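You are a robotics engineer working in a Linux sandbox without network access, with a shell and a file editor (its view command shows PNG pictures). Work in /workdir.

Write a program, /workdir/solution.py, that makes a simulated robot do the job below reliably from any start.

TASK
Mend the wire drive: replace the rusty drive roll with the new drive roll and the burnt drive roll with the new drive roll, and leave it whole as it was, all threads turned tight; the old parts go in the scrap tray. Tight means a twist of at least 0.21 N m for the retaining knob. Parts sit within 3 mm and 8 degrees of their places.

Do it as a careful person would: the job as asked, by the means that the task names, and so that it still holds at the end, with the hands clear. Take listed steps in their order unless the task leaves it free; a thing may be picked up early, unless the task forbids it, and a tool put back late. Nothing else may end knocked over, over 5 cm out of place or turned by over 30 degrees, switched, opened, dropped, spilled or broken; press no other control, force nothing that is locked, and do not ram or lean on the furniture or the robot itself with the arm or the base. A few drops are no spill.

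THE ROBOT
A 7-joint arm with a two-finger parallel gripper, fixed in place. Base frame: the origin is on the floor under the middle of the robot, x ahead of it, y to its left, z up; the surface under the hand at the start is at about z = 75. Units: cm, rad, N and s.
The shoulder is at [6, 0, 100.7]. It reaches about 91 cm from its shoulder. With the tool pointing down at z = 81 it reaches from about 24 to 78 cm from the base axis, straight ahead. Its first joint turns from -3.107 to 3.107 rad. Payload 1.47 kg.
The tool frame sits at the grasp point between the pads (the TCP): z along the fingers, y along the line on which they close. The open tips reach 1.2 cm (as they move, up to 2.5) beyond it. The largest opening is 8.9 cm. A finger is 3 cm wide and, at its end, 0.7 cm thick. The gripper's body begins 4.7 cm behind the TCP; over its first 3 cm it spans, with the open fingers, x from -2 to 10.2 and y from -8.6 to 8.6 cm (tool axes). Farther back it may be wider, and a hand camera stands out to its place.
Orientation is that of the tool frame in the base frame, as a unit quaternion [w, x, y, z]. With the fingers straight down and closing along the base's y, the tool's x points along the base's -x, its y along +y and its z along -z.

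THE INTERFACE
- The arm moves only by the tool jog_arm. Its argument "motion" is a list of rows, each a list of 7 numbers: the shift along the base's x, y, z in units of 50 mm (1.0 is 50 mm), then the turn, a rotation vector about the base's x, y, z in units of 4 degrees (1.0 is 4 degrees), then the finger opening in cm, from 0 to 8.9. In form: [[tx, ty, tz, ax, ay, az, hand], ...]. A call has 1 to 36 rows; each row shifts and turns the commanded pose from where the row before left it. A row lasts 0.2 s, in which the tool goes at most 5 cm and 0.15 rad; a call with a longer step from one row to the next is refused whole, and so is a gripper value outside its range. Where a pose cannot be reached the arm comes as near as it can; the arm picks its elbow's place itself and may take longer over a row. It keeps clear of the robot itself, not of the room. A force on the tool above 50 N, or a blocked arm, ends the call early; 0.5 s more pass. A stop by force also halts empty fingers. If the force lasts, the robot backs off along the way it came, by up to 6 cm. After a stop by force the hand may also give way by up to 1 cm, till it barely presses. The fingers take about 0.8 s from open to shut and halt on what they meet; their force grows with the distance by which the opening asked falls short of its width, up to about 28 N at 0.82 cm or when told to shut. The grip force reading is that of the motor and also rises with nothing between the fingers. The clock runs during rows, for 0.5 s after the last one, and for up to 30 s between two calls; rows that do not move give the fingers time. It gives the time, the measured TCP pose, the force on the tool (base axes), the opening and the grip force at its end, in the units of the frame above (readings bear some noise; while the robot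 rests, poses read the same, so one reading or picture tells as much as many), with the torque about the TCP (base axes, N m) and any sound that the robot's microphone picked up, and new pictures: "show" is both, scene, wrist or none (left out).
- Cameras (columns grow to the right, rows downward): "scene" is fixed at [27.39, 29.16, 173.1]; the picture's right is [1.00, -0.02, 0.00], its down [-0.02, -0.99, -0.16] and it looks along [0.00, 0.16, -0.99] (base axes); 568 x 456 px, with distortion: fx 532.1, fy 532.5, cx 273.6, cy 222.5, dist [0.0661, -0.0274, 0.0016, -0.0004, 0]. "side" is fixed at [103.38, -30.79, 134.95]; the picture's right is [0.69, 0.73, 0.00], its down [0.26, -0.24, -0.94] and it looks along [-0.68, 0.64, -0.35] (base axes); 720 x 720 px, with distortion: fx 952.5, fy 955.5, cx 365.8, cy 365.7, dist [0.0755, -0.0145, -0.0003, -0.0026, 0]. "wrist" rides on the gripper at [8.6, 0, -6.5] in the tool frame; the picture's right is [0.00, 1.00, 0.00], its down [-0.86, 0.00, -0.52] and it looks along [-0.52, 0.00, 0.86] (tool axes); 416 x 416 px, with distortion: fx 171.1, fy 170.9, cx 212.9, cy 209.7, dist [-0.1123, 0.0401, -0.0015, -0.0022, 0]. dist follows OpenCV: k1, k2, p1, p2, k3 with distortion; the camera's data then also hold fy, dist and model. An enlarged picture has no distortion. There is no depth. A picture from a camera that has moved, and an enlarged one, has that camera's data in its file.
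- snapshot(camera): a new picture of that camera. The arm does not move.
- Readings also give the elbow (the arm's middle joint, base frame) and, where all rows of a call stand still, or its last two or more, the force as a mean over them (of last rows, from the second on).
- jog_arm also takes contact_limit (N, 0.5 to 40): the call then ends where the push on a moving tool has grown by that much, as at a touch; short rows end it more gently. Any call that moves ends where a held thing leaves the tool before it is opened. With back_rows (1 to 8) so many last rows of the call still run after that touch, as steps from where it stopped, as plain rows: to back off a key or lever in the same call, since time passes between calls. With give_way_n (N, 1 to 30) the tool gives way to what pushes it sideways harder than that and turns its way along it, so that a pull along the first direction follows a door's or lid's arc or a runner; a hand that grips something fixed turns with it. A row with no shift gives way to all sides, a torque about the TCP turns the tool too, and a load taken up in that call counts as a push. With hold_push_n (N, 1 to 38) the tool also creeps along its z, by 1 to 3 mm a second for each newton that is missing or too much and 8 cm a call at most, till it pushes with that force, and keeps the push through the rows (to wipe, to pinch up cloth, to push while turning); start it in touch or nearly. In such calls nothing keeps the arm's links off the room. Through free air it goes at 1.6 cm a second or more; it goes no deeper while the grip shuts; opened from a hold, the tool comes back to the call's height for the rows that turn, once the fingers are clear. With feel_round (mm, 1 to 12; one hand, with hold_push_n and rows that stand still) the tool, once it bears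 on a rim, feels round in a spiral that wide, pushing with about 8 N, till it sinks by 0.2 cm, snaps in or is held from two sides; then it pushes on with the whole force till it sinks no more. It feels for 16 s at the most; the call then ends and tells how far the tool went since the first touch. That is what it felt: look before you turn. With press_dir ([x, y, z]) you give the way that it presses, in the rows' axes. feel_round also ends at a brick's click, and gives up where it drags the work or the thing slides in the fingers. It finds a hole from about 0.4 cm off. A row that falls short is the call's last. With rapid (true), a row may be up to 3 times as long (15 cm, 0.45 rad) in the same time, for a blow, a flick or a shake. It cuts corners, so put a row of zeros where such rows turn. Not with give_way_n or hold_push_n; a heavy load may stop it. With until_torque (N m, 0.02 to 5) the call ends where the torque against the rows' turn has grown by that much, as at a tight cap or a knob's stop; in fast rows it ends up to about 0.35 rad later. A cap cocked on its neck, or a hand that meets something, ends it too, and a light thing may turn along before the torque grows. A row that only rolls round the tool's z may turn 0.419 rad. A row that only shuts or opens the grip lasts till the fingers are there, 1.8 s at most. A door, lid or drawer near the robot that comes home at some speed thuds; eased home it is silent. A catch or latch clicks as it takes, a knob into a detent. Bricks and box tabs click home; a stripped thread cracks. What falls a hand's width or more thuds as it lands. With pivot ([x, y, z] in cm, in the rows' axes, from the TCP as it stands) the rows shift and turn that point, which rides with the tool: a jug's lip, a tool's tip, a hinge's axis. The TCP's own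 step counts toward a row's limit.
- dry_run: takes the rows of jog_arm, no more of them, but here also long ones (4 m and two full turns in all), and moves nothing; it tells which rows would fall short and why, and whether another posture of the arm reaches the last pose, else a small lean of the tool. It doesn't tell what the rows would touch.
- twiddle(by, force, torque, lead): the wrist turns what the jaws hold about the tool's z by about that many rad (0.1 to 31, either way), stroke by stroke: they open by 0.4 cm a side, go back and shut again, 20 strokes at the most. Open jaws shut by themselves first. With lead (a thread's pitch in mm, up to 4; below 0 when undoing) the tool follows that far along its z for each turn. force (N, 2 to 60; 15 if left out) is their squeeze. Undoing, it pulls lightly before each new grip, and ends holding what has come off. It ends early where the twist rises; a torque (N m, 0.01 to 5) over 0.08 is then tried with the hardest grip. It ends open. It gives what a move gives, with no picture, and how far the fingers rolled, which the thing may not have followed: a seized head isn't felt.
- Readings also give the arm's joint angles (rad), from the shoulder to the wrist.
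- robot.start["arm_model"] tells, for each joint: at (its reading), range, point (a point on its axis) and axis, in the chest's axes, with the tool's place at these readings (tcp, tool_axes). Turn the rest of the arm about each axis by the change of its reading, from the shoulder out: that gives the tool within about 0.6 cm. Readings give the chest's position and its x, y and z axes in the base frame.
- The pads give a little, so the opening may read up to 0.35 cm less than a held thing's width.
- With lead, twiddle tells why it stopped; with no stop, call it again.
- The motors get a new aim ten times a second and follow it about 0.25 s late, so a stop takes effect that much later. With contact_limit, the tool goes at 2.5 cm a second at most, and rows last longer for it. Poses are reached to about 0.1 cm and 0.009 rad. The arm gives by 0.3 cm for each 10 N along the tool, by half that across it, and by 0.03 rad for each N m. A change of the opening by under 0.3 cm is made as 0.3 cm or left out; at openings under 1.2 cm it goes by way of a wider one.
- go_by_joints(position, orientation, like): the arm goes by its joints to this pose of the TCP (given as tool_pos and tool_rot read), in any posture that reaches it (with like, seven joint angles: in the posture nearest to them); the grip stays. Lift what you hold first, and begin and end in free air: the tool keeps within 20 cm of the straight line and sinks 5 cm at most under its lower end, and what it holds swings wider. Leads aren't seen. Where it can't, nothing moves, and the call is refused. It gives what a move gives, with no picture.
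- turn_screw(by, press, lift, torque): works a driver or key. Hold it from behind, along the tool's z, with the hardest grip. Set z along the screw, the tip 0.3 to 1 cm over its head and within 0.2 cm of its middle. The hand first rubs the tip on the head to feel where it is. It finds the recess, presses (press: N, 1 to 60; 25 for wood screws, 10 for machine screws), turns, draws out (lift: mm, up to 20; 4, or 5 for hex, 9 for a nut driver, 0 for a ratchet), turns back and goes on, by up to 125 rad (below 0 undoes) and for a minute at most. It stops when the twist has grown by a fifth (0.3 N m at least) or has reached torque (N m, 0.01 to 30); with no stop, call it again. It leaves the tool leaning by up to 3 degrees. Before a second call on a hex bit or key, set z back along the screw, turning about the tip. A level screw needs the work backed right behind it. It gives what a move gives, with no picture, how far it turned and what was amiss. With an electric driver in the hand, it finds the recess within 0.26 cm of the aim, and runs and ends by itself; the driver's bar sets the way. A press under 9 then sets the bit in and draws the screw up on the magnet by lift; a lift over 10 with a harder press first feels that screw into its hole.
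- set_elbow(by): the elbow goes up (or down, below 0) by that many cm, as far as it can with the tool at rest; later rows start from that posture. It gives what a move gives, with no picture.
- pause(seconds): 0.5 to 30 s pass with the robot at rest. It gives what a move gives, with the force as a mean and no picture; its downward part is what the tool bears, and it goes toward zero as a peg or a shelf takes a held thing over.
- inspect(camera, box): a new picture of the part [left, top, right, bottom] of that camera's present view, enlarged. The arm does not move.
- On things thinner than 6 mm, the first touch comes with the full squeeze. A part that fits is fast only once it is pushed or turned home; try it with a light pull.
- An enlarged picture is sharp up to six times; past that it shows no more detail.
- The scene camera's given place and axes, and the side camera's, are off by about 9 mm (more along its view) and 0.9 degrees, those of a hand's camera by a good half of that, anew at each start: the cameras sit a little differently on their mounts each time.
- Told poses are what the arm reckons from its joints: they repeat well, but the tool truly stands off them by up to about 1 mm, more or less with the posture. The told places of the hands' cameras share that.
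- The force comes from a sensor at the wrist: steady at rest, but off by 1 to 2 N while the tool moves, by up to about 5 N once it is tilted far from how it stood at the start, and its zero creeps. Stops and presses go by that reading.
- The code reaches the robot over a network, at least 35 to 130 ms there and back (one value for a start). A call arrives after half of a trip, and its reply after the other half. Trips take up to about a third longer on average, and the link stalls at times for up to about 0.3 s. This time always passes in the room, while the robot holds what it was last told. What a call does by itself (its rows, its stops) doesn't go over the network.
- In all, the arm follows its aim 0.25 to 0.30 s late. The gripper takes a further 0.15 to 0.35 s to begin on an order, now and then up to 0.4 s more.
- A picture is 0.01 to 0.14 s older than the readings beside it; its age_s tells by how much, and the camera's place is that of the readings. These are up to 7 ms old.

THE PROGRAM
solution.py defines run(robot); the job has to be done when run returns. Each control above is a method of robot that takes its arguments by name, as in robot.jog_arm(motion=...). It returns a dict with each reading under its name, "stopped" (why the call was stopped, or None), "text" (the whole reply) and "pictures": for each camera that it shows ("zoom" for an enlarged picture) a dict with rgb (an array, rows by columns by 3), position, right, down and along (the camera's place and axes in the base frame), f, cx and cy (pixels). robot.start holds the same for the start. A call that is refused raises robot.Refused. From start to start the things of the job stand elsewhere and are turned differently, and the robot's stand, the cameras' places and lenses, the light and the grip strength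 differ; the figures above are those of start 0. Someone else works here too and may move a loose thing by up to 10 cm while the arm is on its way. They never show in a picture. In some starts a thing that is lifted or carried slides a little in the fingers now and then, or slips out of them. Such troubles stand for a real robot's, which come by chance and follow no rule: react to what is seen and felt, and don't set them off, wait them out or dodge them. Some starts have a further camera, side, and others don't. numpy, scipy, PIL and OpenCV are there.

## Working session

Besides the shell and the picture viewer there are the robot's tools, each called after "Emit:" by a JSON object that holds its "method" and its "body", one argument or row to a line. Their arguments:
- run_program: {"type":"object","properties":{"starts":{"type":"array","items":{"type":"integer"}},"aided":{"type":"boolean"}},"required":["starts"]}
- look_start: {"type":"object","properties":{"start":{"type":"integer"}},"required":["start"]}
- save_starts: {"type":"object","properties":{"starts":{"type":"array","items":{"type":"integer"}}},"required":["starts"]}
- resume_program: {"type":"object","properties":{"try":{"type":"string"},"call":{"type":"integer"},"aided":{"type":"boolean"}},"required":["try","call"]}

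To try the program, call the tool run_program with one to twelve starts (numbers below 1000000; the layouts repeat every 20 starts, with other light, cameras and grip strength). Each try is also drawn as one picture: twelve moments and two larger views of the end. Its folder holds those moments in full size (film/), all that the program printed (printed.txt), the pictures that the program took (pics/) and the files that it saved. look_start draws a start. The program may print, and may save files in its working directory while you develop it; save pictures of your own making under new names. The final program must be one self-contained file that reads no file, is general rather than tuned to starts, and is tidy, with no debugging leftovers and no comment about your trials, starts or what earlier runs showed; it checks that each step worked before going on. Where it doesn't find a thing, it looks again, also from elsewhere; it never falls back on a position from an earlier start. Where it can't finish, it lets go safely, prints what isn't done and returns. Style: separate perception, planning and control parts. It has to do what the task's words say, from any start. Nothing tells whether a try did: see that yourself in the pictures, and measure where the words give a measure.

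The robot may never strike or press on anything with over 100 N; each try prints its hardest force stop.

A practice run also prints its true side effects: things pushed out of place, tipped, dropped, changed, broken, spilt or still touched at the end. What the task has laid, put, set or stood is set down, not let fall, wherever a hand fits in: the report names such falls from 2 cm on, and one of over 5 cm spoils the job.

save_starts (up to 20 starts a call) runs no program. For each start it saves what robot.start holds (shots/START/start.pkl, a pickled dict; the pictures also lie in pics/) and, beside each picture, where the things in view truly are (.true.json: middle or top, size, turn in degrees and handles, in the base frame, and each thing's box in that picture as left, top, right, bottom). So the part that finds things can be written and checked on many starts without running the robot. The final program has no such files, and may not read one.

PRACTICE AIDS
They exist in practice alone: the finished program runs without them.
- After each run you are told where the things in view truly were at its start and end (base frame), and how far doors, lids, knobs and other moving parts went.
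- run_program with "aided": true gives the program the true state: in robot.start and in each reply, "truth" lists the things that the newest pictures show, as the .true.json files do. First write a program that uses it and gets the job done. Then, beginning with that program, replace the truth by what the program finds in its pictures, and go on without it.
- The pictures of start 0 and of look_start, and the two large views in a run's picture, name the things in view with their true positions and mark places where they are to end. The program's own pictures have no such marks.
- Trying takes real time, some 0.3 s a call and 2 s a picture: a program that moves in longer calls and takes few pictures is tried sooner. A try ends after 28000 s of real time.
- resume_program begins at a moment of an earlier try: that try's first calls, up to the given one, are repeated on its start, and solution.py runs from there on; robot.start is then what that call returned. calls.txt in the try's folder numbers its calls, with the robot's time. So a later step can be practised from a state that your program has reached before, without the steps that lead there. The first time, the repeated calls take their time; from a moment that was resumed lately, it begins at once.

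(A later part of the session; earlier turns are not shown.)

```bash
cd /workdir && ls -la . src dev runs && cat src/a_geometry.py src/b_models.py
```

```text
.:
total 36
drwxr-xr-x  8 agent agent 4096 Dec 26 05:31 .
drwxr-xr-x 22 root  root  4096 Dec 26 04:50 ..
drwxr-xr-x  2 agent agent 4096 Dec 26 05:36 dev
drwxr-xr-x  2 agent agent 4096 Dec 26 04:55 pics
drwxr-xr-x 13 agent agent 4096 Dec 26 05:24 runs
drwxr-xr-x 22 agent agent 4096 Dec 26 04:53 shots
-rw-r--r--  1 agent agent 3825 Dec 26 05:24 solution.py
drwxr-xr-x  2 agent agent 4096 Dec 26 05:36 src
drwxr-xr-x  3 agent agent 4096 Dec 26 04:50 start0

dev:
total 80
drwxr-xr-x 2 agent agent 4096 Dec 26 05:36 .
drwxr-xr-x 8 agent agent 4096 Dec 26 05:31 ..
-rw-r--r-- 1 agent agent 3465 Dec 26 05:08 base.py
-rw-r--r-- 1 agent agent  437 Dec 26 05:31 cal0.pkl
-rw-r--r-- 1 agent agent 2185 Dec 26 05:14 cal0.py
-rw-r--r-- 1 agent agent  810 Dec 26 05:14 cal1.py
-rw-r--r-- 1 agent agent  862 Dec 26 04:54 e1.py
-rw-r--r-- 1 agent agent  991 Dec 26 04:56 e2.py
-rw-r--r-- 1 agent agent  693 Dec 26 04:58 e3.py
-rw-r--r-- 1 agent agent 1104 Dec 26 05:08 e4.py
-rw-r--r-- 1 agent agent 1195 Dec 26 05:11 e5.py
-rw-r--r-- 1 agent agent 1307 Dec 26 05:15 e6.py
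-rw-r--r-- 1 agent agent  801 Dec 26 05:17 e7.py
-rw-r--r-- 1 agent agent  534 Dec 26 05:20 e8.py
-rw-r--r-- 1 agent agent  360 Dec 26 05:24 e9.py
-rw-r--r-- 1 agent agent 1008 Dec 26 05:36 lib.py
-rw-r--r-- 1 agent agent  176 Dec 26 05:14 m0.npy
-rw-r--r-- 1 agent agent 4065 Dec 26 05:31 measure.py
-rw-r--r-- 1 agent agent 2677 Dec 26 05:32 measure2.py
-rw-r--r-- 1 agent agent 1003 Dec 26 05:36 t_coarse.py

runs:
total 52
drwxr-xr-x 13 agent agent 4096 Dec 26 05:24 .
drwxr-xr-x  8 agent agent 4096 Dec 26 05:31 ..
drwxr-xr-x  4 agent agent 4096 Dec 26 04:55 002_start0
drwxr-xr-x  4 agent agent 4096 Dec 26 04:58 003_start0
drwxr-xr-x  4 agent agent 4096 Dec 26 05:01 004_start0
drwxr-xr-x  3 agent agent 4096 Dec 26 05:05 005_start0
drwxr-xr-x  4 agent agent 4096 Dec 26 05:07 006_start0
drwxr-xr-x  4 agent agent 4096 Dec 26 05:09 007_start0
drwxr-xr-x  4 agent agent 4096 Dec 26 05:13 008_start0
drwxr-xr-x  4 agent agent 4096 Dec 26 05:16 009_start0
drwxr-xr-x  4 agent agent 4096 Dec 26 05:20 010_start0
drwxr-xr-x  4 agent agent 4096 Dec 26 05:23 011_start0
drwxr-xr-x  4 agent agent 4096 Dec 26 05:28 012_start0

src:
total 44
drwxr-xr-x 2 agent agent  4096 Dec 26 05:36 .
drwxr-xr-x 8 agent agent  4096 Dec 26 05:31 ..
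-rw-r--r-- 1 agent agent  6344 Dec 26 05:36 a_geometry.py
-rw-r--r-- 1 agent agent  6932 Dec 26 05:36 b_models.py
-rw-r--r-- 1 agent agent  8014 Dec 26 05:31 c_fit.py
-rw-r--r-- 1 agent agent 11108 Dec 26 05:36 d_find.py
"""Replace both rolls of a wire drive and screw the retaining knobs tight again.

Lengths are in cm and angles in rad. The parts of the file are: geometry, the models of the
things and of the hand, perception, planning, control, and the job that strings them together.
"""
import cv2
import numpy as np
from scipy import ndimage
from scipy.spatial import cKDTree
from scipy.spatial.transform import Rotation

# ----------------------------------------------------------------------------------------------
# Geometry
# ----------------------------------------------------------------------------------------------

UP = np.array([0.0, 0.0, 1.0])
DEG = np.pi / 180


def wrap(angle, period=2 * np.pi):
    return (angle + period / 2) % period - period / 2


def unit(vector):
    return vector / (np.linalg.norm(vector, axis=-1, keepdims=True) + 1e-12)


def turn(rotvec):
    return Rotation.from_rotvec(rotvec).as_matrix()


def rotvec_of(matrix):
    return Rotation.from_matrix(matrix).as_rotvec()


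def swing(source, target):
    """The shortest rotation that takes one direction to another."""
    axis = np.cross(source, target)
    return turn(unit(axis) * np.arctan2(np.linalg.norm(axis), np.dot(source, target)))


class Pose:
    """A rigid transform: axes R (as columns) and origin p."""

    def __init__(self, p=(0, 0, 0), R=None):
        self.p = np.array(p, float)
        self.R = np.eye(3) if R is None else np.array(R, float)

    @staticmethod
    def level(p, yaw=0.0):
        return Pose(p, turn(UP * yaw))

    @staticmethod
    def hanging(p, yaw):
        """A tool pose with the fingers straight down and the camera towards yaw."""
        return Pose(p, turn(UP * yaw) @ np.diag([1.0, -1.0, -1.0]))

    def __matmul__(self, other):
        return Pose(self(other.p), self.R @ other.R)

    def __call__(self, points):
        return np.asarray(points, float) @ self.R.T + self.p

    def inverse(self):
        return Pose(-self.R.T @ self.p, self.R.T)

    def shifted(self, shift):
        return Pose(self.p + shift, self.R)

    def nudged(self, step):
        """Moved by a shift and a rotation vector, both in its own axes."""
        return self @ Pose(step[:3], turn(step[3:]))

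    @property
    def axis(self):
        return self.R[:, 2]

    @property
    def tilt(self):
        """The angle between the z axis and the plumb line."""
        return np.arccos(min(1.0, abs(self.axis[2])))

    @property
    def yaw(self):
        """The heading of the x axis once the z axis has been swung plumb."""
        x = swing(self.axis, UP * (1 if self.axis[2] >= 0 else -1)) @ self.R[:, 0]
        return np.arctan2(x[1], x[0])


class Outline:
    """Points along a thing's edges, with their tangents.

    The thing lies to the left of the tangent, seen from above; shade is 1 where it is lighter
    than what is beside it, -1 where it is darker and 0 where either may be.
    """

    def __init__(self, points, tangents, shade=0):
        self.points = np.asarray(points, float)
        self.tangents = unit(np.asarray(tangents, float))
        self.shade = np.zeros(len(self.points)) + shade

    def __add__(self, other):
        return Outline(np.vstack([self.points, other.points]),
                       np.vstack([self.tangents, other.tangents]),
                       np.concatenate([self.shade, other.shade]))

    def __len__(self):
        return len(self.points)

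    def only(self, keep):
        return Outline(self.points[keep], self.tangents[keep], self.shade[keep])


def circle(centre, radius, count, shade=0):
    a = np.arange(count) * 2 * np.pi / count
    rim = np.c_[np.cos(a), np.sin(a), 0 * a]
    return Outline(np.asarray(centre) + radius * rim, np.cross(UP, rim), shade)


def polygon(corners, spacing, shade=0, margin=0.0):
    corners = np.asarray(corners, float)
    points, tangents = [], []
    for a, b in zip(corners, np.roll(corners, -1, 0)):
        length = np.linalg.norm(b - a)
        count = max(1, round((length - 2 * margin) / spacing))
        along = margin + (np.arange(count) + 0.5) / count * (length - 2 * margin)
        points += [a + (b - a) * s / length for s in along]
        tangents += [b - a] * count
    return Outline(points, tangents, shade)


def rectangle(x, y, z):
    return [(x[0], y[0], z), (x[1], y[0], z), (x[1], y[1], z), (x[0], y[1], z)]


class Box:
    """A solid between limits in x, y and z."""

    def __init__(self, x, y, z):
        limits = np.sort(np.array([x, y, z], float))
        self.centre, self.half = limits.mean(1), np.diff(limits)[:, 0] / 2
        self.top = limits[2, 1]

    def cover(self, spacing):
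        """Points over the top face."""
        x, y = [np.linspace(c - h, c + h, int(2 * h / spacing) + 2)
                for c, h in zip(self.centre[:2], self.half)]
        return np.array([(a, b, self.top) for a in x for b in y])

    def distance(self, points):
        over = np.abs(points - self.centre) - self.half
        return np.linalg.norm(np.maximum(over, 0), axis=-1) + np.minimum(over.max(-1), 0)


class Cylinder:
    """A solid whose axis runs along z."""

    def __init__(self, centre, radius, z):
        self.centre, self.radius, self.z = np.array(centre[:2], float), radius, z
        self.top = z[1]

    def cover(self, spacing):
        """Points over the top face."""
        return np.vstack([circle((*self.centre, self.top), r, int(7 * r / spacing) + 1).points
                          for r in np.arange(self.radius, 0, -spacing)])

    def distance(self, points):
        out = np.linalg.norm(points[..., :2] - self.centre, axis=-1) - self.radius
        over = np.maximum(self.z[0] - points[..., 2], points[..., 2] - self.z[1])
        return (np.hypot(np.maximum(out, 0), np.maximum(over, 0))
                + np.minimum(np.maximum(out, over), 0))


def distance_to(solids, points):
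    return np.min([solid.distance(points) for solid in solids], axis=0)


def hidden_by(solids, points, eye, margin=0.0):
    """Which points cannot be seen from the eye for these solids."""
    steps = np.r_[0.2:4:0.25, 4:20:0.6]
    ray = eye - points
    steps = np.minimum(steps, np.linalg.norm(ray, axis=1)[:, None] - 2.5)
    samples = points[:, None] + unit(ray)[:, None] * steps[..., None]
    return (distance_to(solids, samples) < np.minimum(margin, steps * 0.2 - 0.06)).any(1)


# ----------------------------------------------------------------------------------------------
# Models: the hand, the wire drive, its loose parts and the tray
# ----------------------------------------------------------------------------------------------

SURFACE_Z = 75.0
FULL_OPENING = 8.9
MOUNT_SPREAD = np.r_[[0.6] * 3, [0.6 * DEG] * 3]


def tip_reach(opening):
    """How far the fingertips stand beyond the TCP."""
    return np.interp(opening, [0, 3, 4, 5, 6, FULL_OPENING], [2.55, 2.5, 2.43, 2.3, 2.12, 1.25])


def gripper_solids(opening, back=-30.0):
    """The gripper in the tool frame, each piece drawn out backwards as it sweeps on its way in."""
    tip, half = tip_reach(opening), opening / 2
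    solids = [Box((-2.1, 2.1), (-5.2, 5.2), (back, -4.7)),
              Box((-3.4, 3.4), (-5.2, 5.2), (back, -10.0)),
              Box((-5.4, 0.0), (-1.8, 1.8), (back, -8.0))]
    for s in (-1, 1):
        solids += [Box((-1.5, 1.5), (s * half, s * (half + 0.7)), (back, tip)),
                   Box((-1.0, 1.0), (s * half, s * (half + 1.5)), (back, tip - 1.1)),
                   Box((-1.3, 1.3), (s * half, s * (half + 3.2)), (back, tip - 4.2)),
                   Box((-0.8, 0.8), (s * half, s * min(8.6, half + 5.2)), (back, tip - 5.6))]
    return solids


def hand_solids(opening):
    return gripper_solids(opening) + [Box((6.8, 10.3), (-1.8, 1.8), (-30, -4.7)),
                                      Box((2.0, 8.0), (-0.8, 0.8), (-30, -7.5))]


class Kind:
    """A turned part. Its frame has its origin in the bottom face and z along its axis."""

    def __init__(self, name, drums, rough_rims, fine_rims, tip_height, bore=None):
        self.name, self.drums, self.tip_height = name, drums, tip_height
        self.solids = [Cylinder((0, 0), radius, z) for radius, z in drums]
        self.radius = max(radius for radius, _ in drums)
        self.height = max(z[1] for _, z in drums)
        self.width = 2 * self.radius
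        self.rough_rims, self.fine_rims = rough_rims, fine_rims
        self.bore = None
        if bore:
            a = (np.arange(6) + 0.5) * np.pi / 3
            corners = np.c_[np.cos(a), np.sin(a), 0 * a] * bore / np.cos(np.pi / 6)
            self.bore = polygon(corners + UP * self.height, 0.1, margin=0.1)

    def outline(self, rims, eye):
        outline = self.bore
        for radius, z, count in rims:
            rim = circle((0, 0, z), radius, count)
            outline = rim if outline is None else outline + rim
        return outline.only(~hidden_by(self.solids, outline.points, eye))

    def rough(self, eye):
        return self.outline(self.rough_rims, eye)

    def fine(self, eye):
        return self.outline(self.fine_rims, eye)

    def face(self, eye):
        return self.outline(self.fine_rims[:1], eye)

    def middle(self, pose):
        return pose([0, 0, self.height / 2])

    def top(self, pose):
        return pose([0, 0, self.height])


ROLL = Kind("drive roll", drums=[(2.0, (0, 1.4))], tip_height=0.3, bore=0.98,
            rough_rims=[(1.97, 1.38, 60)],
            fine_rims=[(1.945, 1.4, 72), (2.0, 1.345, 36)])
KNOB = Kind("retaining knob", drums=[(1.5, (1.4, 2.8)), (0.9, (0.35, 1.4)), (1.3, (0, 0.35))],
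            tip_height=0.7,
            rough_rims=[(1.46, 2.76, 60), (1.3, 0.0, 40)],
            fine_rims=[(1.42, 2.8, 60), (1.5, 2.72, 60), (1.5, 1.4, 40), (1.3, 0.0, 60)])

# The drive's frame lies midway between the two shafts at the height of the gears' top faces,
# with x along the wire and y towards the pressure rollers.
SHAFT_X = 4.2
DECK_Z = -0.8
FOOT_Z = -5.8
STUD_TOP = 2.7
THREAD_START = 2.15
THREAD_PITCH_MM = 1.25
THREAD_TURN = 40.0
TIGHT_TWIST = 0.21
HEX_STEP = np.pi / 3
TRAY_SIZE = np.array([8.8, 16.0])
TRAY_WALL = 0.6
TRAY_FLOOR, TRAY_RIM = 0.4, 2.5


def gear(centre, teeth, root, tip):
    corners = (np.arange(teeth)[:, None] - 0.38 + [-0.395, -0.145, 0.145, 0.395]).ravel()
    a, r = corners * 2 * np.pi / teeth, np.tile([root, tip, tip, root], teeth)
    outline = polygon(np.c_[r * np.cos(a), r * np.sin(a), 0 * a] + centre, 1.0, shade=1)
    return outline.only(np.arange(len(outline)) % 2 == 0)


def drive_solids():
    solids = [Box((-10, 10), (-5.3, 7.7), (FOOT_Z, DECK_Z)),
              Box((2.3, 6.7), (7.7, 13.7), (FOOT_Z, -1.1)),
              Box((-8.5, 8.5), (3.0, 6.2), (DECK_Z, -0.2)),
              Cylinder((0, -1.2), 1.75, (DECK_Z, 0))]
    for x in (-8.6, 0, 8.6):
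        solids += [Box((x - 0.8, x + 0.8), (1.75, 2.9), (DECK_Z, 1.2)),
                   Box((x - 1.3, x + 1.3), (1.7, 2.3), (0.4, 1.0))]
    for s in (-1, 1):
        solids += [Cylinder((s * SHAFT_X, 0), 2.7, (DECK_Z, 0)),
                   Cylinder((s * SHAFT_X, 3.63), 1.5, (0, 1.4)),
                   Cylinder((s * 8.0, 5.45), 0.97, (1.6, 3.9))]
    return solids


def shaft_solids(x):
    """A shaft with its roll and knob on."""
    return [Cylinder((x, 0), ROLL.radius, (0, ROLL.height)),
            Cylinder((x, 0), KNOB.radius + 0.07, (ROLL.height, ROLL.height + KNOB.height))]


class DriveShape:
    """The edges of the drive that are there whatever is on its shafts."""

    def __init__(self):
        plain = polygon(rectangle((-9.94, 9.94), (-5.24, 7.65), -1.0), 1.0, -1, margin=0.8)
        self.teeth = gear((0, -1.2, 0), 21, 1.55, 1.75)
        for s in (-1, 1):
            plate = rectangle(sorted([s * 0.83, s * 8.46]), (3.04, 6.17), -0.2)
            plain += (polygon(plate, 0.4, 1, margin=0.3)
                      + circle((s * SHAFT_X, 3.63, 1.5), 0.5, 20, -1)
                      + circle((s * SHAFT_X, 3.63, 1.4), 1.46, 20, 1)
                      + circle((s * 8.0, 5.45, 3.9), 0.88, 12))
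            self.teeth += gear((s * SHAFT_X, 0, 0), 33, 2.5, 2.7)
        self.plain = plain
        self.blockers = [solid for solid in drive_solids() if solid.top > 0.5]
        self.blockers += shaft_solids(-SHAFT_X) + shaft_solids(SHAFT_X)

    def visible(self, outline, eye):
        return outline.only(~hidden_by(self.blockers, outline.points + 0.1 * UP, eye, 0.1))

    def rough(self, eye):
        return self.visible(self.plain, eye)

    def fine(self, eye):
        return self.visible(self.plain + self.teeth, eye)

    def gears(self, eye):
        return self.visible(self.teeth, eye)

    @staticmethod
    def picture(x, y):
        """Roughly how light the drive and what is round it look from above."""
        side = np.abs(x)
        light = np.where((side < 10) & (y > -5.3) & (y < 7.7), 0.25, 0.6)
        light[(side > 0.8) & (side < 8.5) & (y > 3) & (y < 6.2)] = 0.85
        for (cx, cy), radius, value in [((0, -1.2), 1.7, 0.6), ((SHAFT_X, 0), 2.6, 0.6),
                                        ((SHAFT_X, 0), 2.0, 0.25), ((SHAFT_X, 3.6), 1.5, 0.8),
                                        ((SHAFT_X, 3.6), 0.5, 0.3), ((8.0, 5.45), 0.9, 0.4)]:
            light[np.hypot(side - cx, y - cy) < radius] = value
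        return light


DRIVE = DriveShape()
```

```bash
cd /workdir && cat src/c_fit.py src/d_find.py
```

```text
# ----------------------------------------------------------------------------------------------
# Perception: pictures and the fitting of outlines to them
# ----------------------------------------------------------------------------------------------

def told_pose(picture):
    axes = np.c_[picture["right"], picture["down"], picture["along"]]
    return Pose(picture["position"], Rotation.from_matrix(axes).as_matrix())


class Lens:
    def __init__(self, picture):
        self.f = np.array([picture["f"], picture.get("fy", picture["f"])], float)
        self.centre = np.array([picture["cx"], picture["cy"]], float)
        self.dist = picture.get("dist")
        self.size = np.array(picture["rgb"].shape[1::-1])

    def project(self, local):
        """The pixels of points given in the camera's axes."""
        xy = np.clip(local[..., :2] / np.maximum(local[..., 2:], 0.5), -2.5, 2.5)
        if self.dist is not None:
            k1, k2, p1, p2, k3 = self.dist
            x, y = xy[..., 0], xy[..., 1]
            r2 = x * x + y * y
            gain = 1 + r2 * (k1 + r2 * (k2 + r2 * k3))
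            xy = np.stack([x * gain + 2 * p1 * x * y + p2 * (r2 + 2 * x * x),
                           y * gain + p1 * (r2 + 2 * y * y) + 2 * p2 * x * y], -1)
        return xy * self.f + self.centre

    def shows(self, pixels, border=2):
        return ((pixels >= border) & (pixels <= self.size - 1 - border)).all(-1)


class View:
    """A picture with its camera; hand holds the tool's pose and the solids that ride on it."""

    def __init__(self, picture, mount=None, hand=None):
        self.rgb = picture["rgb"].astype(np.float32)
        self.lens = Lens(picture)
        self.told = told_pose(picture)
        self.camera = self.told @ (mount or Pose())
        self.hand = hand
        self.smooth = cv2.GaussianBlur(np.sqrt(self.rgb + 20) * 20, (0, 0), 0.8)

    def project(self, points):
        return self.lens.project(self.camera.inverse()(points))

    def sample(self, pixels, image=None):
        pixels = pixels.astype(np.float32)
        return cv2.remap(self.smooth if image is None else image, pixels[..., 0], pixels[..., 1],
                         cv2.INTER_LINEAR, borderMode=cv2.BORDER_REPLICATE)

    def sees(self, points):
        seen = self.lens.shows(self.project(points))
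        if self.hand:
            tool, solids = self.hand
            back = tool.inverse()
            seen &= ~hidden_by(solids, back(points), back(self.camera.p), 0.15)
        return seen


class Edges:
    """An outline as one view shows it, and the picture's edges that go with it."""

    def __init__(self, view, shape, pose):
        outline = shape(pose.inverse()(view.camera.p))
        outline = outline.only(view.sees(pose(outline.points)))
        local = (view.camera.inverse() @ pose)(outline.points)
        self.view, self.points, self.shade = view, outline.points, outline.shade
        self.pixels = view.lens.project(local)
        along = unit(view.project(pose(outline.points + 0.02 * outline.tangents)) - self.pixels)
        self.along, self.normals = along, along[:, ::-1] * [1, -1]
        self.scale = view.lens.f[0] / np.maximum(local[:, 2], 1)
        self.targets = self.strength = None

    def contrast(self, change):
        """How well changes of colour across the edges suit the outline."""
        size = np.linalg.norm(change, axis=-1) / np.sqrt(3)
        shade = self.shade.reshape((-1,) + (1,) * (size.ndim - 1))
        return np.where(shade * change.mean(-1) < 0, 0, size)

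    def match(self, reach):
        """Find the edge within reach of each point, along its normal."""
        width = np.maximum(reach * self.scale, 1.5)[:, None]
        steps = np.arange(-np.ceil(width.max()) - 1.5, np.ceil(width.max()) + 1.6, 0.5)
        line = self.pixels[:, None] + self.normals[:, None] * steps[:, None]
        colour = sum(self.view.sample(line + s * self.along[:, None]) for s in (-1, 0, 1)) / 3
        slope, steps = self.contrast(colour[:, 2:] - colour[:, :-2]), steps[1:-1]
        before, here, after = slope[:, :-2], slope[:, 1:-1], slope[:, 2:]
        steps = steps[1:-1]
        peak = (here >= before) & (here > after) & (np.abs(steps) <= width)
        best = np.argmax(peak * np.sqrt(here) * np.exp(-(steps / width) ** 2), axis=1)
        at = np.arange(len(best)), best
        between = (before[at] - after[at]) / np.minimum(
            2 * (before[at] - 2 * here[at] + after[at]), -1e-6)
        offset = steps[best] + 0.5 * np.clip(between, -0.5, 0.5)
        self.targets = self.pixels + self.normals * offset[:, None]
        self.strength = here[at] * peak[at]
        return self

    def best_shift(self, reach):
        """The sideways shift of the whole outline, in the base frame, that fits the best."""
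        scale = np.median(self.scale)
        step = max(1.0, 0.05 * scale)
        grid = np.arange(-np.ceil(reach * scale / step), np.ceil(reach * scale / step) + 1) * step
        shifts = np.stack(np.meshgrid(grid, grid), -1).reshape(-1, 2)
        at = self.pixels[:, None] + shifts * (self.scale / scale)[:, None, None]
        across = self.normals[:, None] * 1.5 * step
        change = self.view.sample(at + across) - self.view.sample(at - across)
        best = shifts[np.argmax(np.sqrt(np.minimum(self.contrast(change), 60)).sum(0))]
        return self.view.camera.R[:, :2] @ best / scale

    def errors(self, pose):
        """The distances from the matched edges in cm, and their derivatives."""
        relative = self.view.camera.inverse() @ pose
        local = relative(self.points)
        error = ((self.view.lens.project(local) - self.targets) * self.normals).sum(1) / self.scale
        push = np.c_[self.normals, -(self.normals * local[:, :2]).sum(1) / local[:, 2]]
        own = push @ relative.R
        return error, np.c_[own, np.cross(self.points, own), -push, -np.cross(local, push)]


EDGE_NOISE = 0.04
FAINT_EDGE = 2.5


def adjust(matches, pose, prior, spread, tolerance, mount=None):
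    """Move a pose, and the camera's mount if one is given, onto matched edges."""
    free = 6 if mount is None else 12
    stiffness = 1 / np.r_[spread, MOUNT_SPREAD][:free] ** 2
    for _ in range(4):
        offset = prior.inverse() @ pose
        drift = np.r_[offset.p, rotvec_of(offset.R)]
        if mount is not None:
            drift = np.r_[drift, mount.p, rotvec_of(mount.R)]
            for edges in matches:
                edges.view.camera = edges.view.told @ mount
        normal, pull = np.diag(stiffness), -stiffness * drift
        for edges in matches:
            error, slopes = edges.errors(pose)
            weight = (edges.strength ** 2 / (edges.strength ** 2 + 4 * FAINT_EDGE ** 2)
                      / (1 + (error / np.maximum(tolerance, 0.3 / edges.scale)) ** 2)
                      / EDGE_NOISE ** 2)
            normal += slopes[:, :free].T * weight @ slopes[:, :free]
            pull -= slopes[:, :free].T @ (weight * error)
        step = np.linalg.solve(normal, pull)
        pose = pose.nudged(step[:6])
        if mount is not None:
            mount = mount.nudged(step[6:])
    return pose, mount


def match_all(views, shape, pose, reach):
    found = [Edges(view, shape, pose) for view in views]
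    return [edges.match(reach) for edges in found if len(edges.points) >= 8]


def support(views, shape, pose, within=0.04):
    """The share of an outline's points that lie on an edge in the pictures."""
    hits = [(np.abs(edges.errors(pose)[0]) < np.maximum(within, 0.6 / edges.scale))
            & (edges.strength > FAINT_EDGE) for edges in match_all(views, shape, pose, 3 * within)]
    return float(np.concatenate(hits).mean()) if hits else 0.0


def fit(views, shape, pose, spread, reaches, prior=None):
    """The pose near a guess at which an outline lies on the edges of the pictures."""
    prior = prior or pose
    for reach in reaches:
        pose, _ = adjust(match_all(views, shape, pose, reach), pose, prior, spread, reach / 4)
    return pose


# ----------------------------------------------------------------------------------------------
# Perception: finding the things
# ----------------------------------------------------------------------------------------------

class Plan:
    """A view laid out on a level plane: square, rows along y, with the scale in px per cm."""

    def __init__(self, view, centre, half, scale):
        self.centre, self.scale = np.array(centre, float), scale
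        self.half = int(half * scale)
        span = np.arange(-self.half, self.half + 1) / scale
        self.points = self.centre + np.stack([*np.meshgrid(span, span), np.zeros((len(span),) * 2)],
                                             -1)
        pixels = view.project(self.points)
        density = view.lens.f[0] / max(5.0, view.camera.p[2] - centre[2]) / scale
        image = cv2.GaussianBlur(view.rgb, (0, 0), max(0.5, 0.4 * density))
        self.rgb = view.sample(pixels, image)
        ahead = view.camera.inverse()(self.points)[..., 2] > 3
        coarse = self.points[::4, ::4]
        seen = view.sees(coarse.reshape(-1, 3)).reshape(coarse.shape[:2])
        seen = np.repeat(np.repeat(seen, 4, 0), 4, 1)[:len(span), :len(span)]
        self.seen = seen & ahead & view.lens.shows(pixels)

    def point(self, column, row):
        return self.centre + np.array([column - self.half, row - self.half, 0]) / self.scale

    def best_match(self, values, picture, x_range, y_range, yaws):
        """Where a picture, given as a function of x and y, is most like the values."""
        x, y = np.meshgrid(np.arange(*x_range, 1 / self.scale), np.arange(*y_range, 1 / self.scale))
        template = cv2.GaussianBlur(picture(x, y).astype(np.float32), (0, 0), 0.7)
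        values = np.where(self.seen, values, values[self.seen].mean()).astype(np.float32)
        best, pose = -1.0, None
        for yaw in yaws:
            to_plan = cv2.getRotationMatrix2D((self.half, self.half), -yaw / DEG, 1.0)
            turned = cv2.warpAffine(values, to_plan, values.shape, borderValue=float(values.mean()),
                                    flags=cv2.INTER_LINEAR | cv2.WARP_INVERSE_MAP)
            scores = cv2.matchTemplate(turned, template, cv2.TM_CCOEFF_NORMED)
            _, score, _, corner = cv2.minMaxLoc(scores)
            if score > best:
                origin = np.array(corner) - np.array([x_range[0], y_range[0]]) * self.scale
                best, pose = score, Pose.level(self.point(*to_plan @ [*origin, 1]), yaw)
        return best, pose


def ground_of(view, z):
    """The middle and half the width of what a view shows of a level plane."""
    camera = view.camera
    height = camera.p[2] - z
    ahead = camera.axis[:2] / max(0.7, -camera.axis[2])
    half = min(55.0, 1.1 * height * view.lens.size.max() / 2 / view.lens.f[0])
    return np.r_[camera.p[:2] + height * ahead, z], max(half, 22.0)


def spot_drive(view):
    """The score and rough pose of what looks most like the drive."""
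    plan = Plan(view, *ground_of(view, SURFACE_Z - FOOT_Z), scale=2.5)
    return plan.best_match(plan.rgb.mean(-1), DRIVE.picture, (-11.6, 11.7), (-6.8, 9.3),
                           np.arange(0, 360, 4) * DEG)


LYING = np.r_[2.0, 2.0, 0.03, 0.1 * DEG, 0.1 * DEG, 10 * DEG]
UNKNOWN = np.r_[2.0, 2.0, 1.0, 2 * DEG, 2 * DEG, 10 * DEG]


def fit_drive(view, guess, spread=LYING, reach=0.0):
    """The drive's pose in one view, and the share of the gears' teeth that bear it out."""
    pose = guess
    if reach:
        edges = Edges(view, DRIVE.rough, guess)
        if len(edges.points) < 30:
            return guess, 0.0
        shift = edges.best_shift(reach)
        ray = unit(guess.p - view.camera.p)
        pose = guess.shifted(shift - ray * shift[2] / ray[2])
        pose = fit([view], DRIVE.rough, pose, spread, (0.6, 0.45, 0.3), guess)
    pose = fit([view], DRIVE.rough, pose, spread, (0.25, 0.15), guess)
    pose = fit([view], DRIVE.fine, pose, spread, (0.1, 0.06), guess)
    return pose, support([view], DRIVE.gears, pose)


def calibrate(sightings, mount, drive):
    """The hand camera's true place on its mount and the drive's pose, from views of the drive.

    Each sighting is a view and the drive's pose in its camera's axes.
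    """
    prior = Pose.level([*drive.p[:2], SURFACE_Z - FOOT_Z], drive.yaw)
    spread = np.r_[3.0, 3.0, 1.0, 0.5 * DEG, 0.5 * DEG, 10 * DEG]
    matches = [Edges(view, DRIVE.fine, view.camera @ seen).match(0.06) for view, seen in sightings]
    for tolerance in (1.0, 0.2, 0.05, 0.03):
        drive, mount = adjust(matches, drive, prior, spread, tolerance, mount)
    for view, _ in sightings:
        view.camera = view.told @ mount
    return mount, drive


def colour_on(views, pose, radius, z, blockers=()):
    """The median colour on a circle about a pose's z axis."""
    points, colours = circle((0, 0, z), radius, 48).points, []
    for view in views:
        seen = view.sees(pose(points))
        if blockers:
            seen &= ~hidden_by(blockers, points, pose.inverse()(view.camera.p), 0.1)
        colours += list(view.sample(view.project(pose(points))[None], view.rgb)[0][seen])
    return np.median(colours, axis=0) if colours else np.ones(3)


def roll_state(colour):
    """Rust is brown, burnt steel blue and a new roll grey."""
    red, green, blue = colour / colour.mean()
    if red - blue > 0.35 and red - green > 0.2:
        return "rusty"
    return "burnt" if blue - red > 0.4 and blue - green > 0.3 else "new"


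def spot_rounds(view, kind, centre, half, count=6):
    """Scores and places of what looks most like a part's top face, on the centre's level."""
    plan = Plan(view, centre, half, scale=8)
    image = np.sqrt(plan.rgb + 20) * 20
    gx, gy = (cv2.Sobel(image, cv2.CV_32F, *order) / 8 for order in ((1, 0), (0, 1)))
    rings = [kind.radius] + ([1.05] if kind.bore else [])
    evidence = [[] for _ in rings]
    roughness = 0

    def at(values, radius, a):
        shift = np.array([[1, 0, -radius * plan.scale * np.cos(a)],
                          [0, 1, -radius * plan.scale * np.sin(a)]])
        return cv2.warpAffine(values, shift, values.shape)

    for a in np.arange(24) * np.pi / 12:
        out = np.linalg.norm(gx * np.cos(a) + gy * np.sin(a), axis=-1)
        round_about = np.linalg.norm(gy * np.cos(a) - gx * np.sin(a), axis=-1)
        edge = np.sqrt(np.clip((out - round_about) / 15, 0, 1)).astype(np.float32) * plan.seen
        for found, radius in zip(evidence, rings):
            found.append(np.max([at(edge, radius * s, a) for s in (0.86, 0.93, 1, 1.07)], axis=0))
        busy = np.clip(np.hypot(out, round_about) / 25, 0, 1).astype(np.float32)
        roughness = roughness + at(busy, 0.74 * kind.radius if kind.bore else 0.7, a) / 24
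    score = np.prod([np.mean(found, axis=0) for found in evidence], axis=0) ** (1 / len(rings))
    score = cv2.GaussianBlur(score * (1 - roughness), (0, 0), 1.0)
    rows, columns = np.nonzero((score == ndimage.maximum_filter(score, 17)) & (score > 0.25))
    order = np.argsort(-score[rows, columns])[:count]
    return [(float(score[r, c]), plan.point(c, r)) for r, c in zip(rows[order], columns[order])]


RESTING = np.r_[1.0, 1.0, 1.0, 20 * DEG, 20 * DEG, 30 * DEG]


def fit_part(views, kind, guess, spread, reaches=(0.3, 0.2, 0.1), prior=None):
    """A part's pose near a guess, and the share of its face's edges that bear it out."""
    prior = prior or guess
    pose = fit(views, kind.rough, guess, spread, reaches, prior)
    pose = fit(views, kind.fine, pose, spread, (0.06, 0.04, 0.04), prior)
    return pose, support(views, kind.face, pose, 0.03)


def fit_roll_at(view, top):
    """A roll whose top face is near a point, however it leans and is turned."""
    results = []
    leans = [np.zeros(3)] + [20 * DEG * d for d in circle((0, 0, 0), 1, 6).points]
    for lean in leans:
        for yaw in np.arange(3) * HEX_STEP / 3:
            axes = turn(lean) @ turn(UP * yaw)
            guess = Pose(top - ROLL.height * axes[:, 2], axes)
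            results.append(fit_part([view], ROLL, guess, RESTING, (0.5, 0.35, 0.2, 0.1)))
            if results[-1][1] > 0.9:
                return results[-1]
    return max(results, key=lambda result: result[1])


def spot_tray(view, floor_z):
    """The score and pose of what looks most like the red tray; its long side is along y."""
    plan = Plan(view, *ground_of(view, floor_z + TRAY_RIM), scale=4)
    red, green, blue = np.moveaxis(plan.rgb, -1, 0)
    redness = np.clip(((red - np.maximum(green, blue)) / (red + 10) - 0.25) / 0.25, 0, 1)

    def picture(x, y):
        return 1.0 * ((np.abs(x) < TRAY_SIZE[0] / 2) & (np.abs(y) < TRAY_SIZE[1] / 2))

    ranges = [(-half - 1.5, half + 1.6) for half in TRAY_SIZE / 2]
    redness += np.random.default_rng(0).normal(0, 0.02, redness.shape)
    score, pose = plan.best_match(redness, picture, *ranges, np.arange(0, 180, 2) * DEG)
    return score, pose.shifted(-TRAY_RIM * UP)


def raised_points(views, floor_z, highest):
    """Points on the edges of whatever stands above the floor, by sweeping a plane through views."""
    first = views[0]

    def detail(view):
        fine = view.smooth - cv2.GaussianBlur(view.smooth, (0, 0), 4)
        return fine * (200 / view.smooth.mean())

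    def intrinsics(view):
        (fx, fy), (cx, cy) = view.lens.f, view.lens.centre
        return np.array([[fx, 0, cx], [0, fy, cy], [0, 0, 1]])

    images = [detail(view) for view in views]
    width, height = first.lens.size
    rays = first.camera.R @ np.linalg.inv(intrinsics(first))
    eye = first.camera.p
    levels = eye[2] - 1 / np.linspace(1 / (eye[2] - floor_z + 2.5), 1 / (eye[2] - highest), 70)
    energy = cv2.blur(np.abs(images[0]).sum(-1), (7, 7))
    costs = np.empty((len(levels), height, width), np.float32)
    for cost, z in zip(costs, levels):
        each = []
        for view, image in zip(views[1:], images[1:]):
            onto = np.outer(eye - view.camera.p, rays[2]) / (z - eye[2]) + rays
            warped = cv2.warpPerspective(image, intrinsics(view) @ view.camera.R.T @ onto,
                                         (width, height),
                                         flags=cv2.INTER_LINEAR | cv2.WARP_INVERSE_MAP)
            each.append(cv2.blur(np.abs(warped - images[0]).sum(-1), (7, 7)))
        cost[:] = (np.sum(each, axis=0) - 0.7 * np.max(each, axis=0)) / (len(each) - 0.7)
    best, least = costs.argmin(0), costs.min(0)
    on_floor = costs[levels < floor_z + 0.4].min(0)
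    edge = np.abs(images[0]).sum(-1)
    sure = (least < 0.6 * energy) & (least < 0.65 * on_floor) & (edge > np.maximum(energy, 8))
    rows, columns = np.nonzero(sure & (best < len(levels) - 1) & (levels[best] > floor_z + 0.7))
    directions = np.c_[columns, rows, np.ones(len(rows))] @ rays.T
    points = eye + directions * ((levels[best[rows, columns]] - eye[2]) / directions[:, 2])[:, None]
    points = points[first.sees(points)]
    crowd = cKDTree(points).query_ball_point(points, 0.5, return_length=True)
    points = points[crowd >= 12]
    return points[np.unique(np.round(points / 0.25), axis=0, return_index=True)[1]]
```

```bash
cd /workdir && cat dev/lib.py dev/base.py dev/t_coarse.py; cat shots/1/pics/000_scene.true.json | head -c 5000
```

```text
import sys,pickle,glob,json,time
for f in ['a_geometry','b_models','c_fit','d_find']: exec(compile(open(f'/workdir/src/{f}.py').read(),f'/workdir/src/{f}.py','exec'))
def truth(s):
    seen={}
    for f in sorted(glob.glob(f'/workdir/shots/{s}/pics/*.true.json')):
        for t in json.load(open(f))['things']: seen[(t['name'],tuple(t.get('centre',t.get('top'))))]=t
    return list(seen.values())
def draw(view,shape,pose,im=None,col=(0,255,0),k=1):
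    if im is None: im=cv2.resize(np.clip(view.rgb,0,255).astype(np.uint8)[:,:,::-1],None,fx=k,fy=k,interpolation=cv2.INTER_CUBIC).copy()
    for u in Edges(view,shape,pose).pixels: cv2.circle(im,tuple(int(a) for a in np.round(((u+.5)*k-.5)*8)),6,col,-1,cv2.LINE_AA,3)
    return im
def sheet(ims,cols,name='/workdir/pics/t.png',size=416):
    ims=[cv2.resize(i,(size,size),interpolation=cv2.INTER_AREA) for i in ims]; ims+=[np.zeros_like(ims[0])]*(-len(ims)%cols)
    cv2.imwrite(name,np.vstack([np.hstack(ims[i:i+cols]) for i in range(0,len(ims),cols)]))
import numpy as np, cv2, pickle
from scipy.spatial.transform import Rotation as Rot

def q2R(q): return Rot.from_quat([q[1],q[2],q[3],q[0]])
def down(yaw_deg):
    """tool down; yaw = direction of tool x in base"""
    a=np.radians(yaw_deg); x=np.array([np.cos(a),np.sin(a),0]); z=np.array([0,0,-1.]); y=np.cross(z,x)
    return Rot.from_matrix(np.c_[x,y,z])
class A:
    def __init__(s,robot):
        s.r=robot; s.last=robot.start; s.p=np.array(s.last['tool_pos'],float); s.R=q2R(s.last['tool_rot']); s.w=s.last['gripper_width']; s.n=0
        s.w=min(s.w,8.9)
    def sync(s):
        s.p=np.array(s.last['tool_pos'],float); s.R=q2R(s.last['tool_rot'])
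    def go(s,p=None,R=None,w=None,step=3.0,hold=0,**kw):
        p=s.p if p is None else np.array(p,float); R=s.R if R is None else R; w=s.w if w is None else w
        d=p-s.p; rv=(R*s.R.inv()).as_rotvec()
        n=max(1,int(np.ceil(max(np.linalg.norm(d)/step,np.linalg.norm(rv)/0.14))))
        rows=[[*(d/n/5),*(np.degrees(rv)/n/4),w]]*n+[[0,0,0,0,0,0,w]]*hold
        for i in range(0,len(rows),36):
            s.last=s.r.jog_arm(motion=[[float(v) for v in r] for r in rows[i:i+36]],**kw)
        s.p,s.R,s.w=p,R,w
        if s.last['stopped']: s.sync()
        s.say()
        if 'contact_limit' not in kw and np.linalg.norm(np.array(s.last['tool_pos'])-p)>0.6: raise RuntimeError('short '+s.last['text'])
        return s.last
    def say(s,tag=''):
        l=s.last
        x=q2R(l['tool_rot']).as_matrix()[:,0]; print(tag,l['clock'],l['tool_pos'],round(float(np.degrees(np.arctan2(x[1],x[0]))),1),'F',l['wrist_force'],'M',l['moment'],'w',l['gripper_width'],l['grip_force'],'j7',l['joint angles'][6],(l['stopped'] or '')[:45])
    def zoom(s,cam,box,name):
        r=s.r.inspect(camera=cam,box=[int(b) for b in box]); pic=r['pictures']['zoom']
        cv2.imwrite(name+'.png',pic['rgb'][:,:,::-1]); pickle.dump({'pic':pic,'pos':s.last['tool_pos'],'rot':s.last['tool_rot'],'box':box},open(name+'.pkl','wb'))
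        return r
    def snap(s,cam,name):
        r=s.r.snapshot(camera=cam); pic=r['pictures'][cam]
        cv2.imwrite(name+'.png',pic['rgb'][:,:,::-1]); pickle.dump({'pic':pic,'pos':s.last['tool_pos'],'rot':s.last['tool_rot']},open(name+'.pkl','wb'))
        return r
def tr(l,key):
    for t in l.get('truth',[]):
        if key in t['name']: print('    ',t['name'],t.get('centre'),t.get('yaw'),t.get('tilt'),t.get('foot_top_z'))
def brief(r):
    print(' | '.join(l for l in r['text'].split('\n') if not l.startswith(('chest','elbow','joint a','tool_rot'))))
def pix(pic,P):
    d=np.array(P,float)-pic['position']; c=np.array([d@pic['right'],d@pic['down'],d@pic['along']])
    x,y=c[0]/c[2],c[1]/c[2]
    if 'dist' in pic:
        k1,k2,p1,p2,k3=pic['dist']; r2=x*x+y*y; g=1+k1*r2+k2*r2*r2+k3*r2**3
        x,y=x*g+2*p1*x*y+p2*(r2+2*x*x),y*g+p1*(r2+2*y*y)+2*p2*x*y
    return np.array([pic['f']*x+pic['cx'],pic.get('fy',pic['f'])*y+pic['cy']]),c[2]
def zoom_at(a,cam,P,half,name):
    if not hasattr(a,'cams'): a.cams={}
    if cam not in a.cams: a.cams[cam]=(a.r.snapshot(camera=cam)['pictures'][cam],a.last)
    pic,l0=a.cams[cam]; pic=dict(pic)
    if cam=='wrist':
        R=q2R(a.last['tool_rot']); R0=q2R(l0['tool_rot']); T=R*R0.inv()
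        pic['position']=a.last['tool_pos']+T.apply(pic['position']-l0['tool_pos'])
        for k in ['right','down','along']: pic[k]=T.apply(pic[k])
    u,z=pix(pic,P); h=half*pic['f']/z
    return a.zoom(cam,[u[0]-h,u[1]-h,u[0]+h,u[1]+h],name)
exec(open('/workdir/dev/lib.py').read())
for s in range(20):
    d=pickle.load(open(f'shots/{s}/start.pkl','rb')); T=truth(s)
    r=[t for t in T if t['name'].startswith('rusty')][0]; b=[t for t in T if t['name'].startswith('burnt')][0]; o=(np.array(r['centre'])+b['centre'])/2
    tray=[t for t in T if 'top' in t and 'tray' in t['name']][0]
    line=f'{s:2d} '
    t0=time.time()
    for cam in ['scene','wrist']:
        v=View(d['pictures'][cam]); sc,p=spot_drive(v)
        line+=f'{cam} {sc:.2f} e{np.linalg.norm((p.p-o)[:2]):5.1f} {wrap(p.yaw-r["yaw"]*DEG)/DEG:4.0f} | '
    v=View(d['pictures']['scene']); sc,p=spot_tray(v,75); line+=f'tray {sc:.2f} {np.linalg.norm((p.p-tray["top"])[:2]):4.1f} {wrap(p.yaw-tray["yaw"]*DEG,np.pi)/DEG:3.0f} |'
    N=np.array([t['centre'] for t in T if t['name'].startswith('new')])
    for sc,p in spot_rounds(v,ROLL,[o[0],o[1],76.3],35): line+=f' {sc:.2f}'+('*' if np.linalg.norm((N-p)[:,:2],axis=1).min()<3.5 else ' ')
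    print(line,'%.1fs'%(time.time()-t0))
{"time_s": 0.0, "things": [{"name": "new drive roll", "centre": [3.8, 67.9, 75.7], "size": [3.9, 4.0, 1.4], "yaw": 73.0, "tilt": 0, "foot_top_z": [75.0, 76.4], "box": [145, 165, 171, 190]}, {"name": "new drive roll", "centre": [6.1, 57.8, 75.6], "size": [3.9, 4.0, 1.4], "yaw": -159.0, "tilt": 14, "foot_top_z": [74.3, 76.9], "box": [149, 225, 175, 251]}, {"name": "retaining knob", "centre": [22.3, 62.3, 83.6], "size": [3.0, 3.0, 2.8], "yaw": 0.0, "tilt": 0, "foot_top_z": [82.2, 85.0], "box": [254, 193, 276, 218]}, {"name": "retaining knob", "centre": [30.7, 62.3, 83.6], "size": [3.0, 3.0, 2.8], "yaw": 0.0, "tilt": 0, "foot_top_z": [82.2, 85.0], "box": [311, 199, 333, 223]}, {"name": "rusty drive roll", "centre": [22.3, 62.3, 81.5], "size": [3.9, 4.0, 1.4], "yaw": 0.0, "tilt": 0, "foot_top_z": [80.8, 82.2], "box": [252, 201, 279, 224]}, {"name": "burnt drive roll", "centre": [30.7, 62.3, 81.5], "size": [3.9, 4.0, 1.4], "yaw": 0.0, "tilt": 0, "foot_top_z": [80.8, 82.2], "box": [307, 205, 335, 230]}, {"name": "scrap tray", "top": [44.1, 66.0, 75.4], "size": [7.6, 14.6], "yaw": 0.0}, {"name": "wire drive", "centre": [26.5, 66.5, 79.8], "size": [20.0, 19.0, 9.7], "yaw": 0.0, "tilt": 0, "foot_top_z": [75.0, 84.7], "box": [224, 139, 361, 263]}, {"name": "red valve knob", "centre": [0.2, 58.0, 75.9], "size": [2.7, 2.7, 1.8], "yaw": 0.0, "tilt": 0, "foot_top_z": [75.0, 76.8], "box": [115, 223, 135, 242]}, {"name": "red float", "centre": [3.3, 63.5, 75.9], "size": [1.0, 1.0, 1.8], "yaw": 0.0, "tilt": 0, "foot_top_z": [75.0, 76.8], "box": [146, 198, 154, 207]}]}
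```

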